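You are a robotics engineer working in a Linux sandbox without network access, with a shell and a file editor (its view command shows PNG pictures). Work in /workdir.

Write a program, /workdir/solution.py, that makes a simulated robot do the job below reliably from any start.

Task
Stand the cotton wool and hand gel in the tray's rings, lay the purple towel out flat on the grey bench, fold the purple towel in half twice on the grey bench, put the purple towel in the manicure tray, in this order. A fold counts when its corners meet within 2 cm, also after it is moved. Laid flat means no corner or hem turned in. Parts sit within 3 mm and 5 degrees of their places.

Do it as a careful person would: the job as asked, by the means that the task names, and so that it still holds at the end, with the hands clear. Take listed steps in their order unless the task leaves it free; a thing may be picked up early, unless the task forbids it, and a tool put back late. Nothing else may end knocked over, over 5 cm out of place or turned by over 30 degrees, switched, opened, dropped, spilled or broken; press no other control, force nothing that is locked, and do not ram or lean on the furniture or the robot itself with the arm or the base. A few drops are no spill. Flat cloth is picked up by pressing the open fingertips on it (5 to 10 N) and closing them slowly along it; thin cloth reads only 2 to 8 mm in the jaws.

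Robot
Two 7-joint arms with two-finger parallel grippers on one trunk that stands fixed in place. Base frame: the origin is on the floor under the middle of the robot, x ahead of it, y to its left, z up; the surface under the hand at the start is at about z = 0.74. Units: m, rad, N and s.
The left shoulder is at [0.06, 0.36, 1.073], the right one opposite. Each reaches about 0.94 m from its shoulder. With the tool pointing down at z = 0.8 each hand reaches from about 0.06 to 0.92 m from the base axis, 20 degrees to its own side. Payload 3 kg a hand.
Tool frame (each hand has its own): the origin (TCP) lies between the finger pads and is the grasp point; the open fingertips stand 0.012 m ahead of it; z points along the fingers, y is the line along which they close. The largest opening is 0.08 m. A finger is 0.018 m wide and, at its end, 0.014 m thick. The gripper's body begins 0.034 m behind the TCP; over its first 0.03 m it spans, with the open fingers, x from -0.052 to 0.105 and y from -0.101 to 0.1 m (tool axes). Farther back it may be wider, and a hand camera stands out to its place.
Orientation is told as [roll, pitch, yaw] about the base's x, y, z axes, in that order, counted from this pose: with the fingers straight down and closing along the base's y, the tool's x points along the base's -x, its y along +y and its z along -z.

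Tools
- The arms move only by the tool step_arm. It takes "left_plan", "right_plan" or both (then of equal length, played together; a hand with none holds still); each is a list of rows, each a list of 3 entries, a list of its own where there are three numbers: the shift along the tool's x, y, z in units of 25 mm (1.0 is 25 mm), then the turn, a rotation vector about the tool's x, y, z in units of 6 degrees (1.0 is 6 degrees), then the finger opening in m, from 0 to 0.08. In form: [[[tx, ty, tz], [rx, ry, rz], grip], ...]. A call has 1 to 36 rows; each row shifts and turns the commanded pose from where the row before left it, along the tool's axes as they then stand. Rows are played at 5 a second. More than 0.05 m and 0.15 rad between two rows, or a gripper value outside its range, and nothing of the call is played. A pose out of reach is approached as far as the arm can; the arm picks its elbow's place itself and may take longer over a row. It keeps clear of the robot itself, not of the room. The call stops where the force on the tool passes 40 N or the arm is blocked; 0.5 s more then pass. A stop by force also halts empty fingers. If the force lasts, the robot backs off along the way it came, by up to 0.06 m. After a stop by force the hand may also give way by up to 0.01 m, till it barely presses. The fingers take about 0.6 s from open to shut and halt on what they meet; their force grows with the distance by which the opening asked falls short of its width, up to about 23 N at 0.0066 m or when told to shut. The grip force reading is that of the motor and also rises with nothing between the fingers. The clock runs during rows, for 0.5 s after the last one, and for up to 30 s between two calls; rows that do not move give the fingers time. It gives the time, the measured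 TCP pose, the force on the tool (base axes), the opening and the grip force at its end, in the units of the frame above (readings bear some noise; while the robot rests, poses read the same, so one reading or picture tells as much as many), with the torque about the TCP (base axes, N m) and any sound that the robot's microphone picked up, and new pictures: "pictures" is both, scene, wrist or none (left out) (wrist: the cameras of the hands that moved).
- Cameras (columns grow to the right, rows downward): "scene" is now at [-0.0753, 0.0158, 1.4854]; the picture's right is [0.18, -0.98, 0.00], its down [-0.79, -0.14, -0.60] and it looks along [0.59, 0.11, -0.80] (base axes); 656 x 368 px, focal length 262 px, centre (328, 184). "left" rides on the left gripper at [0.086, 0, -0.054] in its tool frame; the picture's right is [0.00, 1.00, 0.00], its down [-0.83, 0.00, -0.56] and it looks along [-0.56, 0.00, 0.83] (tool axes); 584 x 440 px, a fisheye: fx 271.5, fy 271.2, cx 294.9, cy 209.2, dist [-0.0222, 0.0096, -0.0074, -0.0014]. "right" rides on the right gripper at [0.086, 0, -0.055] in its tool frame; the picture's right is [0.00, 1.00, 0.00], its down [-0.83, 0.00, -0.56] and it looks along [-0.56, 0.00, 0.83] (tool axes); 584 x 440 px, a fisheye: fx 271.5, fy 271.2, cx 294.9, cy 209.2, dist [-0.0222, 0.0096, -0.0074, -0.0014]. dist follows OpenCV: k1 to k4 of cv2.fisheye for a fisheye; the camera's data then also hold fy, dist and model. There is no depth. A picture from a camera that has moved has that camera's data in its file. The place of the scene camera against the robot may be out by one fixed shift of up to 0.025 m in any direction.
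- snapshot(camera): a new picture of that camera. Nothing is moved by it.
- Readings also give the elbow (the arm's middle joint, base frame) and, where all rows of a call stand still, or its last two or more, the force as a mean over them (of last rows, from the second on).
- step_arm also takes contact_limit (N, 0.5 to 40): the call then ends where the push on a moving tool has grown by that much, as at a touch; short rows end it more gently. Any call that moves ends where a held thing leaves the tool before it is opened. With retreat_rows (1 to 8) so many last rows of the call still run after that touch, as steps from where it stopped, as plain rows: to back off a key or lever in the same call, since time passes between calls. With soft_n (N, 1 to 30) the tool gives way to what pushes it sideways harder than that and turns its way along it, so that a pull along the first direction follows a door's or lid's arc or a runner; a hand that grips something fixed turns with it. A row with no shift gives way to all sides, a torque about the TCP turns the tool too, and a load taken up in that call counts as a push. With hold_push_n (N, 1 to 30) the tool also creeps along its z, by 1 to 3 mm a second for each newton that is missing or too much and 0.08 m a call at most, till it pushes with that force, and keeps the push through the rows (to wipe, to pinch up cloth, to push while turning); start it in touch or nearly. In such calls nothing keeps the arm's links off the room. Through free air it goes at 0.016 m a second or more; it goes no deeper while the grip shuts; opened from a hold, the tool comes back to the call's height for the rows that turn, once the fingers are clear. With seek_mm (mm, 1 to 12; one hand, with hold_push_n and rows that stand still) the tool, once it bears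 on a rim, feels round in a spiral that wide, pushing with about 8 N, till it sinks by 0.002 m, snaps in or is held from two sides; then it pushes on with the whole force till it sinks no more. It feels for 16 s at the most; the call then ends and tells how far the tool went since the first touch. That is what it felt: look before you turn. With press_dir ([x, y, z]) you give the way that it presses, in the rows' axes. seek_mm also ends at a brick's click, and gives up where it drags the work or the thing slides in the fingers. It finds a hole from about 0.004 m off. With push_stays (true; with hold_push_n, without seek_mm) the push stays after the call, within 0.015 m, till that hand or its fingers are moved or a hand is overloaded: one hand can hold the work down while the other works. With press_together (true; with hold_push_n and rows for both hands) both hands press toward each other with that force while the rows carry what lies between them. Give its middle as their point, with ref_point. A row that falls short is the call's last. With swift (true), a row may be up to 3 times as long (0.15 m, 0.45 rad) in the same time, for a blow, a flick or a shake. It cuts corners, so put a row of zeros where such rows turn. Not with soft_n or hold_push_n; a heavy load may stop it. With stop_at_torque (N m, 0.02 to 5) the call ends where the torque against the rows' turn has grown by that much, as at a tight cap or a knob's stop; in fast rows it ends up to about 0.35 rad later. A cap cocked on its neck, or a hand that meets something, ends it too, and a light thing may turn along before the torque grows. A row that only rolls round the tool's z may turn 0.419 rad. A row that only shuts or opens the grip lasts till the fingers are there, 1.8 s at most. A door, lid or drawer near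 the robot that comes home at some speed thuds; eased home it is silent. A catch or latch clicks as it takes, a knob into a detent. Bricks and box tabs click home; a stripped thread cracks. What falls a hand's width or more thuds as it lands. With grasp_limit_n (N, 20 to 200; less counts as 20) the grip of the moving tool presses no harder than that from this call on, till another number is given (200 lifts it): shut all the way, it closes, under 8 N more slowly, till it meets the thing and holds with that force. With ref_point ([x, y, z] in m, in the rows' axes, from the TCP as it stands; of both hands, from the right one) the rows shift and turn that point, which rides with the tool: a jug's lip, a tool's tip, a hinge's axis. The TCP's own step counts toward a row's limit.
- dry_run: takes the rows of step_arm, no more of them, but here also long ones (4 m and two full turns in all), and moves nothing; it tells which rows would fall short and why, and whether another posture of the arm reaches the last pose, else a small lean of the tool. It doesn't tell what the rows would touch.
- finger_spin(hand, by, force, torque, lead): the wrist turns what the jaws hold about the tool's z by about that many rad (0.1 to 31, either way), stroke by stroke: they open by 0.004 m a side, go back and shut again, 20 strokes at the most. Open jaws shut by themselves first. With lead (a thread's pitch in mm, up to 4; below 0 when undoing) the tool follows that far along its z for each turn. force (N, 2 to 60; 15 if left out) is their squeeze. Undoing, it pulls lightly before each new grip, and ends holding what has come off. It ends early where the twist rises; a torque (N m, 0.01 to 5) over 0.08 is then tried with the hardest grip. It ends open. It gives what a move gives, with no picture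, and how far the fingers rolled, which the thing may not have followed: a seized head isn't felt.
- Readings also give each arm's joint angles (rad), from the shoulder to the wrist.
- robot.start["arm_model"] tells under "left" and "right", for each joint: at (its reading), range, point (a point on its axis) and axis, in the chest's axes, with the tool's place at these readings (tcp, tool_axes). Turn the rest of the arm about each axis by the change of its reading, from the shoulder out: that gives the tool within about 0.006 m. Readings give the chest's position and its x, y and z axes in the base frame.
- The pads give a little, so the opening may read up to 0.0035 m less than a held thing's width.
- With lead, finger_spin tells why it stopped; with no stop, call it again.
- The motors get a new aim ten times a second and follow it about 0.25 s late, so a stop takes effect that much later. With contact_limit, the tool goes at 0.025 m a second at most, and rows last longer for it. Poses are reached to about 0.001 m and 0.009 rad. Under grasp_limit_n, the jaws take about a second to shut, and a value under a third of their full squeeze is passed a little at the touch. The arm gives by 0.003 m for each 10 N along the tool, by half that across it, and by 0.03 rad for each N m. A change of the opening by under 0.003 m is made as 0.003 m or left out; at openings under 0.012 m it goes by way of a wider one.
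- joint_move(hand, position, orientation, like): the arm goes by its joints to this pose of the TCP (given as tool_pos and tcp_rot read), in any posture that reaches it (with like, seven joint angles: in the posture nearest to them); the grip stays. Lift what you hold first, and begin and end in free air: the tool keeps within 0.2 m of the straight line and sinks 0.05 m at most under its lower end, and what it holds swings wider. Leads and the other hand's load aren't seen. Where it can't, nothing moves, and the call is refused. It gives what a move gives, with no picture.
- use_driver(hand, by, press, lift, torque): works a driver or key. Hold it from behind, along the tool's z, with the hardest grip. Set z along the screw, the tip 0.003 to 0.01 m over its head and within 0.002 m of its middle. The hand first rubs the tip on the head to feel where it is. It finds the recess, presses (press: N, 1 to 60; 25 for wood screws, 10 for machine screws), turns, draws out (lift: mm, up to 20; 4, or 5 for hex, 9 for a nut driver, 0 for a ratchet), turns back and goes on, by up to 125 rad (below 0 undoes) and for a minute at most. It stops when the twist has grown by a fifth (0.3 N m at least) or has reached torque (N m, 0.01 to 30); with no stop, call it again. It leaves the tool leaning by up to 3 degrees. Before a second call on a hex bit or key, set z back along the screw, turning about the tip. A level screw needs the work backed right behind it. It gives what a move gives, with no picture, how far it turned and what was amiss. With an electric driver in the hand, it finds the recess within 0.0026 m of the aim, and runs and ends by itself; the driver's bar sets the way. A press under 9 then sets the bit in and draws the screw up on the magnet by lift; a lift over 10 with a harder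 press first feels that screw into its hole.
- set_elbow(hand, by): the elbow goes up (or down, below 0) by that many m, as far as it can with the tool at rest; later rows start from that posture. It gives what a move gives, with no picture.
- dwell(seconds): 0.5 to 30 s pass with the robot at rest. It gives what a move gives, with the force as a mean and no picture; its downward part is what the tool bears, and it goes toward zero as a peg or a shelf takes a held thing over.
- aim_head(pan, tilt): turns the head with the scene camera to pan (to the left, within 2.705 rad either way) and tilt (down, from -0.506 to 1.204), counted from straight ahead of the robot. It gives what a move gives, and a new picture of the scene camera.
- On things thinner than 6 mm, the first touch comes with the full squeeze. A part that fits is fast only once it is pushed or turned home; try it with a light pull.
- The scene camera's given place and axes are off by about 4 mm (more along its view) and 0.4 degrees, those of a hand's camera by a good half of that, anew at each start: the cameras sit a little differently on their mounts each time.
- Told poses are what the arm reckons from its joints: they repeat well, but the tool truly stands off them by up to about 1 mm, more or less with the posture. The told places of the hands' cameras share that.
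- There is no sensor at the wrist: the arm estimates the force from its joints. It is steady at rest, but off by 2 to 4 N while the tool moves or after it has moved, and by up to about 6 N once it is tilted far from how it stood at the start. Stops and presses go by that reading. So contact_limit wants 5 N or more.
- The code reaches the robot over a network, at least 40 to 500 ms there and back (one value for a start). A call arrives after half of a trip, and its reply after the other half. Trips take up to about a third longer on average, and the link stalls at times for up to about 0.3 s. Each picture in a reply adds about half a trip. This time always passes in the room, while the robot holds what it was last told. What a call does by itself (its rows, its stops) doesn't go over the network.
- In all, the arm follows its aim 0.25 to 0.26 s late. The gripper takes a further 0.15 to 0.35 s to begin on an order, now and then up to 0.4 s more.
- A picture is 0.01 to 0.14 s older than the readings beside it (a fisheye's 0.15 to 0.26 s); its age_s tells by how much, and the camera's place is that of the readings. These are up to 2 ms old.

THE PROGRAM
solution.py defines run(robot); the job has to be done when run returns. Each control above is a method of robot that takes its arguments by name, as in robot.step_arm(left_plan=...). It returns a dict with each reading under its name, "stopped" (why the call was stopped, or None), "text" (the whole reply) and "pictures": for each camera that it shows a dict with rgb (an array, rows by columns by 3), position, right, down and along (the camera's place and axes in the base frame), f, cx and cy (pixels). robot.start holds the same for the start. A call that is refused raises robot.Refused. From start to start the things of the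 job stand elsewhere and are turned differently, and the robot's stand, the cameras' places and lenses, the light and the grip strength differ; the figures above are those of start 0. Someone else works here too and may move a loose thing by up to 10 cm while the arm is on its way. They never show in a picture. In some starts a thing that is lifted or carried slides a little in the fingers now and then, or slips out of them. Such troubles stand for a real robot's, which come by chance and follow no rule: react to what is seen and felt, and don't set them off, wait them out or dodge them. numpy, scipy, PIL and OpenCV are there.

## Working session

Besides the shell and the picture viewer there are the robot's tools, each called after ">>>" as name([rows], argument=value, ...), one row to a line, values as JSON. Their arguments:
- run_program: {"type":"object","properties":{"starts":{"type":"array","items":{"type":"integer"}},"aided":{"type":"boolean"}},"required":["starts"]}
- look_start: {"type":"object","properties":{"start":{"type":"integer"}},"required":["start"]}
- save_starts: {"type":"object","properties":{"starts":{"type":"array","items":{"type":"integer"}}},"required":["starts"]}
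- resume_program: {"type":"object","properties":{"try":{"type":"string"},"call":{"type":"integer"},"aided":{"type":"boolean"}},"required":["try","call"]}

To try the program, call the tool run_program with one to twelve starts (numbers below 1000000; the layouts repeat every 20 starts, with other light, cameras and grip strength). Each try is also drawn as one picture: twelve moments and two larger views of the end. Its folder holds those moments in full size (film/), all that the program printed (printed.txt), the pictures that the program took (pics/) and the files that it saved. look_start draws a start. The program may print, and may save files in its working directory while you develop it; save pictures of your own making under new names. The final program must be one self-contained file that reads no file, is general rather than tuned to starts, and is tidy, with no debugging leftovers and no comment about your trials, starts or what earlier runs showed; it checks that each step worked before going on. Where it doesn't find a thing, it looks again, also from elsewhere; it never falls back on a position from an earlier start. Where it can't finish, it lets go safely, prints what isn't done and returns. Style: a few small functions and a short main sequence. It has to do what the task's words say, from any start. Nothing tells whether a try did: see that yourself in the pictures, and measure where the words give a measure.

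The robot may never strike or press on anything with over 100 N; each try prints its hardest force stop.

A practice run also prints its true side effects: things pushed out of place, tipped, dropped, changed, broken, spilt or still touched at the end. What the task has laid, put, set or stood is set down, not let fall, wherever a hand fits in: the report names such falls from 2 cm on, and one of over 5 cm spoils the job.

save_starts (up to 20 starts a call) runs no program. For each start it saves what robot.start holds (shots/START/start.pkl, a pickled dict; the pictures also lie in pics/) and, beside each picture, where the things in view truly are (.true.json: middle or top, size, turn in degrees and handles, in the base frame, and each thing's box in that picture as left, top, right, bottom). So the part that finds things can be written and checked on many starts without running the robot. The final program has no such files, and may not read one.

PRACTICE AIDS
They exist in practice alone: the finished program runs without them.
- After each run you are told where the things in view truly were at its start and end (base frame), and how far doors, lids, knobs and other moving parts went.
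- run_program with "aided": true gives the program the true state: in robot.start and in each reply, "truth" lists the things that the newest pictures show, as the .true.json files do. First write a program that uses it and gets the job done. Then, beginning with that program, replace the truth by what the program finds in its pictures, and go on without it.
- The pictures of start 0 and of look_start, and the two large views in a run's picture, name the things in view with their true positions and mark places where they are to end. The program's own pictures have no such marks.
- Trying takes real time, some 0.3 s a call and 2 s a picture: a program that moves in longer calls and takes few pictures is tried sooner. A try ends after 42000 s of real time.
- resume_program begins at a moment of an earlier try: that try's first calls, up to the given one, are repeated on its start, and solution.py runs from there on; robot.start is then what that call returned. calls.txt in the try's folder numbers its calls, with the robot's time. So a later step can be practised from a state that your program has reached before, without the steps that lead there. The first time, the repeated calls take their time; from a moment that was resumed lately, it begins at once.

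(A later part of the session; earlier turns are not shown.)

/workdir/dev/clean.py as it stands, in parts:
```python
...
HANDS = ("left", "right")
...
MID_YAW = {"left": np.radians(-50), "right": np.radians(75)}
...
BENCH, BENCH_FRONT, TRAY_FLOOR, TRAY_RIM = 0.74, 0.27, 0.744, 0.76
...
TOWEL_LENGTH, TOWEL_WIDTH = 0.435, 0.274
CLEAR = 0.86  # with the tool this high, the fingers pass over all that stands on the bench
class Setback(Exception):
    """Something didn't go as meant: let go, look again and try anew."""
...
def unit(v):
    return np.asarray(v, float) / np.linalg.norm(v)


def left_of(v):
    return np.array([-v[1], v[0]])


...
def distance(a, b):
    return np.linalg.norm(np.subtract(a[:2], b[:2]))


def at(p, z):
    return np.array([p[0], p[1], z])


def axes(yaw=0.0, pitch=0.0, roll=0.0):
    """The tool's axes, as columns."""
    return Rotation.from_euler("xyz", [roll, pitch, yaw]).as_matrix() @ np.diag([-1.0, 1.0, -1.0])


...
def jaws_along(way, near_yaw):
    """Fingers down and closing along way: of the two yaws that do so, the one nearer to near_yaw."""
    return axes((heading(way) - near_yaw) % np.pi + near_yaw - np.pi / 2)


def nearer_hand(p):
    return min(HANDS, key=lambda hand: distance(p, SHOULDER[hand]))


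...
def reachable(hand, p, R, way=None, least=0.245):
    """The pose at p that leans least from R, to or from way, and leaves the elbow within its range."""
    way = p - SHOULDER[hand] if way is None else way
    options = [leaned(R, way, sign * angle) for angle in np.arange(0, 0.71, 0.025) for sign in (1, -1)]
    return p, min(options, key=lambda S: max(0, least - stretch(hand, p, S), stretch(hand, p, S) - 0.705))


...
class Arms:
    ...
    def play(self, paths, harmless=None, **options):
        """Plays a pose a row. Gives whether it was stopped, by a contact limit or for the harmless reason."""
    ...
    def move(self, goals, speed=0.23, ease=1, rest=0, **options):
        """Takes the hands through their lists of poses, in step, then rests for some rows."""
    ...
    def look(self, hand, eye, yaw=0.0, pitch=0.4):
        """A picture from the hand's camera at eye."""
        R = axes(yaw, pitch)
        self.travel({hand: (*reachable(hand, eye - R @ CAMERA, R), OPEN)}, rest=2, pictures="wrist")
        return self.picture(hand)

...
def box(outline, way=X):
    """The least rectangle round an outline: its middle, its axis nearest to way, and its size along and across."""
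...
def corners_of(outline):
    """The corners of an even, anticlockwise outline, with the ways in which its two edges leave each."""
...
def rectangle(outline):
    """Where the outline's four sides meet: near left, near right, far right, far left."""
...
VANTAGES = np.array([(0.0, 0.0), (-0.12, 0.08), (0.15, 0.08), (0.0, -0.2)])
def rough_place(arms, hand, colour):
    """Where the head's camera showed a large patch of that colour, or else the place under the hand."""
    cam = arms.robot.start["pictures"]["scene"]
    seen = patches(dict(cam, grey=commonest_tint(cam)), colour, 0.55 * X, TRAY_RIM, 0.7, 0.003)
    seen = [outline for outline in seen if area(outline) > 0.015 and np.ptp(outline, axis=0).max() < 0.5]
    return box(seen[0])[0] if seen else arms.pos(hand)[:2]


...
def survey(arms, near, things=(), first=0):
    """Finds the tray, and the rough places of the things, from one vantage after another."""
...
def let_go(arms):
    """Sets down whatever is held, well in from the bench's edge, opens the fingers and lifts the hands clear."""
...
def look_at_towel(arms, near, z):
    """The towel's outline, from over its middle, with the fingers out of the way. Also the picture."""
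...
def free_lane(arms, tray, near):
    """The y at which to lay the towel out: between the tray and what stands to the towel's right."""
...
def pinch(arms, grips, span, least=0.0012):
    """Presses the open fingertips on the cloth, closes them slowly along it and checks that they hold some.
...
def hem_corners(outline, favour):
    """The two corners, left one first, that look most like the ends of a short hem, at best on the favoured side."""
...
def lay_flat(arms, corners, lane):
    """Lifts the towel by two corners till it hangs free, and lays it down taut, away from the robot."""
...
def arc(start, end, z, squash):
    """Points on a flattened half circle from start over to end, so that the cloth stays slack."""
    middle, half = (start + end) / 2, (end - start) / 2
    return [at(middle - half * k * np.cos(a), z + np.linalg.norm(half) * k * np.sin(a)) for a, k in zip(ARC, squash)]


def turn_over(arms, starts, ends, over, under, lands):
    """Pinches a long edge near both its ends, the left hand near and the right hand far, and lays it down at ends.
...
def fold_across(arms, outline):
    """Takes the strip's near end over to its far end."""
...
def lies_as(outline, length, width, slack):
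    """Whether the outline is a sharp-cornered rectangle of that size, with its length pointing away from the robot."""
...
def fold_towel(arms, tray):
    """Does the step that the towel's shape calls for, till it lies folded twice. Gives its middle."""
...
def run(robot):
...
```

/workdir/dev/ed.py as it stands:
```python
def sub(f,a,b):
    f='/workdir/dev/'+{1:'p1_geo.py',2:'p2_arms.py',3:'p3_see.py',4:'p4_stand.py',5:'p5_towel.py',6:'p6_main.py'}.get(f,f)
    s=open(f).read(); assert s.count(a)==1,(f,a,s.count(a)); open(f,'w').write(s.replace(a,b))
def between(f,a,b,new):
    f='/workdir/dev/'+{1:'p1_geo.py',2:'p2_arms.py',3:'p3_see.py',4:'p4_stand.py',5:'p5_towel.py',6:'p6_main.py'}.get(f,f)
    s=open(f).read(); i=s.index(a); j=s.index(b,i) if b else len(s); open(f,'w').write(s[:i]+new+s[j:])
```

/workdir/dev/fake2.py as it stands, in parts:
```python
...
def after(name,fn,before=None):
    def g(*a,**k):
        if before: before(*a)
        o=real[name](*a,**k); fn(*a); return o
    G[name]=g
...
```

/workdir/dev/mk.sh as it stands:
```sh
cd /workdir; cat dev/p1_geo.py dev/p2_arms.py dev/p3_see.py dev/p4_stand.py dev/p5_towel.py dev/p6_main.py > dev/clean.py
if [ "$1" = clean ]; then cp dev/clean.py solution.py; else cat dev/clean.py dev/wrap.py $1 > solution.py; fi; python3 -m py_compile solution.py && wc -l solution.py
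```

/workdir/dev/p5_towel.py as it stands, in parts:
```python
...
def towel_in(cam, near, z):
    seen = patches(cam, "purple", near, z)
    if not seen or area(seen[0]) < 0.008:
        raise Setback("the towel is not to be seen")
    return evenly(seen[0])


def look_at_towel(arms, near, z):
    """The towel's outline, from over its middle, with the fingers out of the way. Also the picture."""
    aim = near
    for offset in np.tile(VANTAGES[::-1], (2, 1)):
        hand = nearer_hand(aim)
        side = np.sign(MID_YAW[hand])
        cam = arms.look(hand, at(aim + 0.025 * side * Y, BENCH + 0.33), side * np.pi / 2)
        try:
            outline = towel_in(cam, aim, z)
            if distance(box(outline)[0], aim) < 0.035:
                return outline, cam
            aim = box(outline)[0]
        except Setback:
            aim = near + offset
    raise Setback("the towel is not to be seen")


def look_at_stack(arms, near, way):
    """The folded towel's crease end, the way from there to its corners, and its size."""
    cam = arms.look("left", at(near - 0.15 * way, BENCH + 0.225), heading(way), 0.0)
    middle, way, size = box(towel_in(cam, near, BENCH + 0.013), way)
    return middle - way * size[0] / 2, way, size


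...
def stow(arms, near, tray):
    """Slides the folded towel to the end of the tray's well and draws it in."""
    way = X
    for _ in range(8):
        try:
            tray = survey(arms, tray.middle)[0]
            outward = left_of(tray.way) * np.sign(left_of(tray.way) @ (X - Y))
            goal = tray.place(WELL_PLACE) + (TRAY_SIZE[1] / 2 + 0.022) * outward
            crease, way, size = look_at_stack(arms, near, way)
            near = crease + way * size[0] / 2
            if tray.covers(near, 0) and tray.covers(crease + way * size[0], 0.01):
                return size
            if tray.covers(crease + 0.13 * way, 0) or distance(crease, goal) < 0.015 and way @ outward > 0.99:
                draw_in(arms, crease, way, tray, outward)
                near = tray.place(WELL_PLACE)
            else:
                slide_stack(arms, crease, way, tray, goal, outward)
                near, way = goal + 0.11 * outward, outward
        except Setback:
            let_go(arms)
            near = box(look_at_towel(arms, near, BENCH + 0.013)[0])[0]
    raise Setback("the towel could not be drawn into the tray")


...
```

```bash
cd /workdir; python3 - <<'E'
exec(open('/workdir/dev/ed.py').read())
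between(5,'ON_ONE_LAYER, ON_TWO','ARC = np','''# The heights over the bench at which the fingertips press on the towel
ON_ONE_LAYER, ON_TWO_LAYERS, ON_FOUR_LAYERS, ON_TOP_LAYER = 0.0025, 0.0065, 0.0075, 0.009
''')
between(5,'def turn_over','def shortfall','''def turn_over(arms, starts, ends, over, height):
    """Pinches a long edge at starts, left hand near and right hand far, and takes it over to ends, held taut."""
    along = unit(starts["right"] - starts["left"])
    taut = {"left": ends["left"] - 0.004 * along, "right": ends["right"] + 0.004 * along}

    def pose(hand, p, grip=None):
        return *reachable(hand, p, jaws_along(over, np.pi * (hand == "right")), along, 0.24), grip

    arms.move({"left": [([0.38, starts["left"][1] + 0.26, 0.9], axes(-0.5)), pose("left", at(starts["left"], CLEAR))],
               "right": [reachable("right", at(starts["right"], 0.9), axes(2.4)),
                         pose("right", at(starts["right"], CLEAR))]})
    pinch(arms, {hand: (*pose(hand, at(starts[hand], BENCH + height))[:2], at(over, 0)) for hand in HANDS}, 0.052)
    arms.move({hand: [pose(hand, p) for p in arc(starts[hand], taut[hand], 0.76, (0.97, 0.92, 0.9, 0.94, 0.98, 1))]
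               + [pose(hand, at(end, 0.767))] for hand, end in ends.items()}, speed=0.12, ease=2)
    arms.play({hand: [pose(hand, at(end + over * (opening - 0.004) / 2, 0.767), opening)
                      for opening in (0.016, 0.028, 0.04, 0.05, 0.05, 0.05)] for hand, end in ends.items()})
    brush = [(0.023, 0.773, 0.05), (0.068, 0.773, 0.03), (0.072, 0.8, 0.03), (0.02, 0.88, 0.03)]
    arms.move({hand: [pose(hand, at(end + s * over, z), grip) for s, z, grip in brush] for hand, end in ends.items()},
              speed=0.08)


def fold_lengthwise(arms, outline):
    """Takes the two right corners over to the left ones."""
    tips = [corner.tip for corner in corners_of(outline)]
    near_left, near_right, far_right, far_left = (min(tips, key=lambda t: distance(t, p)) for p in rectangle(outline))
    along = unit(far_left + far_right - near_left - near_right)
    over = left_of(along)
    starts = {"left": near_right + 0.018 * along + 0.042 * over, "right": far_right - 0.018 * along + 0.042 * over}
    ends = {"left": near_left + 0.03 * along - 0.048 * over, "right": far_left - 0.011 * along - 0.034 * over}
    turn_over(arms, starts, ends, over, ON_ONE_LAYER)


def unfold(arms, outline):
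    """Takes the strip's top layer back to the right."""
    near_left, _, _, far_left = rectangle(outline)
    along = unit(far_left - near_left)
    over = -left_of(along)
    starts = {"left": near_left + 0.032 * along + 0.045 * over, "right": far_left - 0.018 * along + 0.045 * over}
    ends = {"left": starts["left"] + 0.187 * over - 0.01 * along, "right": starts["right"] + 0.187 * over - 0.004 * along}
    turn_over(arms, starts, ends, over, ON_TOP_LAYER)


''')
between(6,'def fold_towel','def run(','''def fold_towel(arms, tray):
    """Does the step that the towel's shape calls for, till it lies folded twice. Gives its middle."""
    near = rough_place(arms, "right", "purple")
    lane, stage, refolds = free_lane(arms, tray, near), 0, 0
    shapes = [(TOWEL_LENGTH, TOWEL_WIDTH, 0.013), (TOWEL_LENGTH, TOWEL_WIDTH / 2, 0.03),
              (TOWEL_LENGTH / 2, TOWEL_WIDTH / 2, 0.04)]
    for attempt in range(16):
        try:
            outline, cam = look_at_towel(arms, near, BENCH + 0.004 + 0.003 * max(0, stage - 1))
            while stage and not lies_as(outline, *shapes[stage - 1]):
                stage -= 1
            near = box(outline)[0]
            if stage == 0:
                lay_flat(arms, hem_corners(outline, X if attempt % 2 else -X), lane)
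                near, stage = np.array([0.54, lane]), 1
            elif stage == 1:
                fold_lengthwise(arms, outline)
                near, stage = near + TOWEL_WIDTH / 4 * Y, 2
            elif stage == 2 and refolds < 3 and shortfall(cam, outline) > 0.0135:
                refolds += 1
                unfold(arms, outline)
                near = near - TOWEL_WIDTH / 4 * Y
            elif stage == 2:
                fold_across(arms, outline)
                near, stage = near + TOWEL_LENGTH / 4 * X, 3
            else:
                return near
        except Setback:
            let_go(arms)
    raise Setback("the towel did not come to lie as it should")


''')
E
cat > dev/x10.py <<'E'
# practice: no standing; the first fold is always undone once
def stand_things(arms): return survey(arms, rough_place(arms, "left", "pink"))[0]
_short = shortfall
def shortfall(cam, outline):
    v = _short(cam, outline); first = not _S.get("undone"); _S["undone"] = True
    return 1.0 if first else v
E
sh dev/mk.sh dev/x10.py; awk 'length>120' dev/clean.py
```

```text
970 solution.py
    ends = {"left": starts["left"] + 0.187 * over - 0.01 * along, "right": starts["right"] + 0.187 * over - 0.004 * along}
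```

```bash
cd /workdir; python3 - <<'E'
exec(open('/workdir/dev/ed.py').read())
between(5,'def look_at_towel','def look_at_stack','''def look_at_towel(arms, near):
    """The towel's middle, and a picture from over it, with the fingers out of the way."""
    aim = near
    for offset in np.tile(VANTAGES[::-1], (2, 1)):
        hand = nearer_hand(aim)
        side = np.sign(MID_YAW[hand])
        cam = arms.look(hand, at(aim + 0.025 * side * Y, BENCH + 0.33), side * np.pi / 2)
        try:
            middle = box(towel_in(cam, aim, BENCH + 0.007))[0]
            if distance(middle, aim) < 0.035:
                return middle, cam
            aim = middle
        except Setback:
            aim = near + offset
    raise Setback("the towel is not to be seen")


''')
sub(5,"near = box(look_at_towel(arms, near, BENCH + 0.013)[0])[0]","near = look_at_towel(arms, near)[0]")
sub(5,'''    ends = {"left": starts["left"] + 0.187 * over - 0.01 * along, "right": starts["right"] + 0.187 * over - 0.004 * along}
''','''    ends = {"left": near_left + 0.022 * along + 0.232 * over, "right": far_left - 0.022 * along + 0.232 * over}
''')
s=open('/workdir/dev/p5_towel.py').read()
s+='''

def stage_of(cam, near, most):
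    """The towel's stage (1 flat, 2 folded once, 3 folded twice, or else 0; no higher than most) and its outline."""
    shapes = [(TOWEL_LENGTH, TOWEL_WIDTH, 0.013), (TOWEL_LENGTH, TOWEL_WIDTH / 2, 0.03),
              (TOWEL_LENGTH / 2, TOWEL_WIDTH / 2, 0.04)]
    for stage in range(most, 0, -1):
        outline = towel_in(cam, near, BENCH + 0.001 + 0.003 * stage)
        if lies_as(outline, *shapes[stage - 1]):
            return stage, outline
    return 0, towel_in(cam, near, BENCH + 0.004)
'''
open('/workdir/dev/p5_towel.py','w').write(s)
between(6,'def fold_towel','def run(','''def fold_towel(arms, tray):
    """Does the step that the towel's shape calls for, till it lies folded twice. Gives its middle."""
    near = rough_place(arms, "right", "purple")
    lane, reached, refolds = free_lane(arms, tray, near), 0, 0
    for attempt in range(16):
        try:
            near, cam = look_at_towel(arms, near)
            stage, outline = stage_of(cam, near, reached)
            reached = max(reached, stage + 1)
            if stage == 0:
                lay_flat(arms, hem_corners(outline, X if attempt % 2 else -X), lane)
                near = np.array([0.54, lane])
            elif stage == 1:
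                fold_lengthwise(arms, outline)
                near = near + TOWEL_WIDTH / 4 * Y
            elif stage == 2 and refolds < 3 and shortfall(cam, outline) > 0.0135:
                refolds += 1
                unfold(arms, outline)
                near = near - TOWEL_WIDTH / 4 * Y
            elif stage == 2:
                fold_across(arms, outline)
                near = near + TOWEL_LENGTH / 4 * X
            else:
                return near
        except Setback:
            let_go(arms)
    raise Setback("the towel did not come to lie as it should")


''')
E
sh dev/mk.sh dev/x10.py; awk 'length>120' dev/clean.py; python3 dev/fake2.py 2>&1 | tail -8
```

```text
978 solution.py
Traceback (most recent call last):
  File "/workdir/dev/fake2.py", line 52, in <module>
    r=Fake(n); run(r); T_.append(r.rows//5)
               ~~~^^^
  File "<string>", line 888, in run
  File "<string>", line 868, in fold_towel
  File "<string>", line 747, in shortfall
KeyError: 'rgb'
```

```bash
cd /workdir; cat dev/fake2.py | cut -c1-220
```

```text
# offline stand-in with faked perception: catches crashes, long rows and poses out of the reach band
import sys,pickle,json,glob,os,inspect
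os.chdir('/tmp'); exec(open('/workdir/dev/clean.py').read())
G=globals(); real={k:G[k] for k in G if callable(G[k])}; W={}; seen={}
def who(): return [f.function for f in inspect.stack()[2:9] if f.function not in('play','move','travel','step_arm','look','together','<dictcomp>','g')][0]
class Fake:
    class Refused(Exception): pass
    def __init__(s,n):
        s.start=pickle.load(open(f'/workdir/shots/{n}/start.pkl','rb')); s.now=dict(s.start); s.lay=n; s.rows=0
    def step_arm(s,left_plan=None,right_plan=None,**kw):
        s.now=dict(s.now)
        if left_plan and right_plan: assert len(left_plan)==len(right_plan)
        s.rows+=len(left_plan or right_plan)+3
        for h,plan in (('left',left_plan),('right',right_plan)):
            if plan is None: continue
            assert 1<=len(plan)<=36
            p=np.array(s.now[h+'_tool_pos']); R=axes(*s.now[h+'_tcp_rot'][::-1]); lo,hi,ylo,yhi=9,0,999,-999
            for t,r,g in plan:
                assert np.linalg.norm(t)*0.025<=0.05 and np.linalg.norm(r)*np.radians(6)<=0.15 and 0<=g<=0.08,(who(),t,r,g)
                p=p+R@np.array(t)*0.025; R=R@Rotation.from_rotvec(np.array(r)*np.radians(6)).as_matrix()
                d=stretch(h,p,R); lo,hi=min(lo,d),max(hi,d); y=np.degrees(split_yaw(h,R)[0]-heading(p-SHOULDER[h])); ylo,yhi=min(y,ylo),max(y,yhi)
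            mid=np.degrees(MID_YAW[h])
            if lo<0.235 or hi>0.71 or ylo<mid-162 or yhi>mid+162: seen.setdefault((who(),h),[]).append('%d:d%.3f-%.3f y%.0f..%.0f'%(s.lay,lo,hi,ylo,yhi))
            s.now[h+'_tool_pos']=p.tolist(); s.now[h+'_tcp_rot']=Rotation.from_matrix(R@np.diag([-1.,1,-1])).as_euler('xyz').tolist(); s.now[h+'_opening']=max(g,W['held'])
        s.now['stopped']=None; s.now['text']=''
        return s.now
Arms.picture=lambda s,h:dict(position=s.pos(h)+s.rot(h)@CAMERA)
def poly(c,u,l,w):
    k=[c+u*a*l/2+left_of(u)*b*w/2 for a,b in((-1,1),(-1,-1),(1,-1),(1,1))]
    return evenly(np.vstack([np.linspace(k[i],k[(i+1)%4],300) for i in range(4)]))
def after(name,fn,before=None):
    def g(*a,**k):
        if before: before(*a)
        o=real[name](*a,**k); fn(*a); return o
    G[name]=g
tray_in=lambda cam:W['tray']; thing_in=lambda cam,th,near:W[th]; fit_band=lambda cam,b,f:f; colour_edge=lambda a,t:0.01
towel_in=lambda cam,near,z:poly(*W['towel']); patches=lambda *a:[]
rough_place=lambda a,h,c:W['tray'].middle if h=='left' else W['towel'][0]
after('take',lambda *a:0,lambda A,th,*a:W.update(held=2*th.band.radius,th=th))
after('seat',lambda A,r,h:W.update({W['th']:r[:2],'held':0.016}))
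after('lay_flat',lambda A,o,l:W.update(towel=(np.array([.54,l]),X,.435,.275)))
after('fold_lengthwise',lambda A,o:W.update(towel=(W['towel'][0]+.069*Y,X,.435,.137)))
after('fold_across',lambda A,o:W.update(towel=(W['towel'][0]+.109*X,X,.217,.137)))
after('slide_stack',lambda A,c,w,t,g,o:W.update(towel=(g+.108*o,o,.217,.137)))
after('draw_in',lambda A,c,w,t,o:W.update(towel=(t.place(WELL_PLACE),o,.217,.137)))
if os.path.exists('/workdir/dev/fake_extra.py'): exec(open('/workdir/dev/fake_extra.py').read())
T_=[]
for n in range(20):
    T={t['name']:t for t in json.load(open(glob.glob(f'/workdir/shots/{n}/pics/*scene.true.json')[0]))['things'] if 'centre' in t}
    tr=T['manicure tray']; K=np.array(T['purple towel']['own_corners'])[:,:2]; u=left_of(unit(K[3]-K[2]))
    W.update({'tray':Tray(np.array(tr['centre'][:2]),toward(np.radians(tr['yaw']))),JAR:np.array(T['cotton wool jar']['centre'][:2]),GEL:np.array(T['hand gel bottle']['centre'][:2]),'held':0,'towel':((K[2]+K[3])/2+.1*u,u
    r=Fake(n); run(r); T_.append(r.rows//5)
print('seconds',T_)
for k,v in seen.items(): print(k,len(v),v[:5])
```

```bash
cd /workdir; ls dev/fake_extra.py 2>/dev/null; python3 - <<'E'
exec(open('/workdir/dev/ed.py').read())
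sub('fake2.py',"after('fold_across',","""def shortfall(cam,o): W['n']=W.get('n',0)+1; return 0.02*(W['n']%2)
after('unfold',lambda A,o:W.update(towel=(W['towel'][0]-.069*Y,X,.435,.275)))
after('fold_across',""")
E
python3 dev/fake2.py 2>&1 | tail -8
```

```text
seconds [239, 216, 238, 216, 213, 230, 211, 217, 216, 215, 213, 215, 213, 210, 217, 216, 214, 238, 216, 213]
('turn_over', 'left') 2 ['2:d0.690-0.718 y69..70', '14:d0.234-0.571 y-48..43']
('pinch', 'right') 3 ['3:d0.708-0.711 y149..149', '14:d0.711-0.714 y145..145', '14:d0.701-0.712 y146..147']
```

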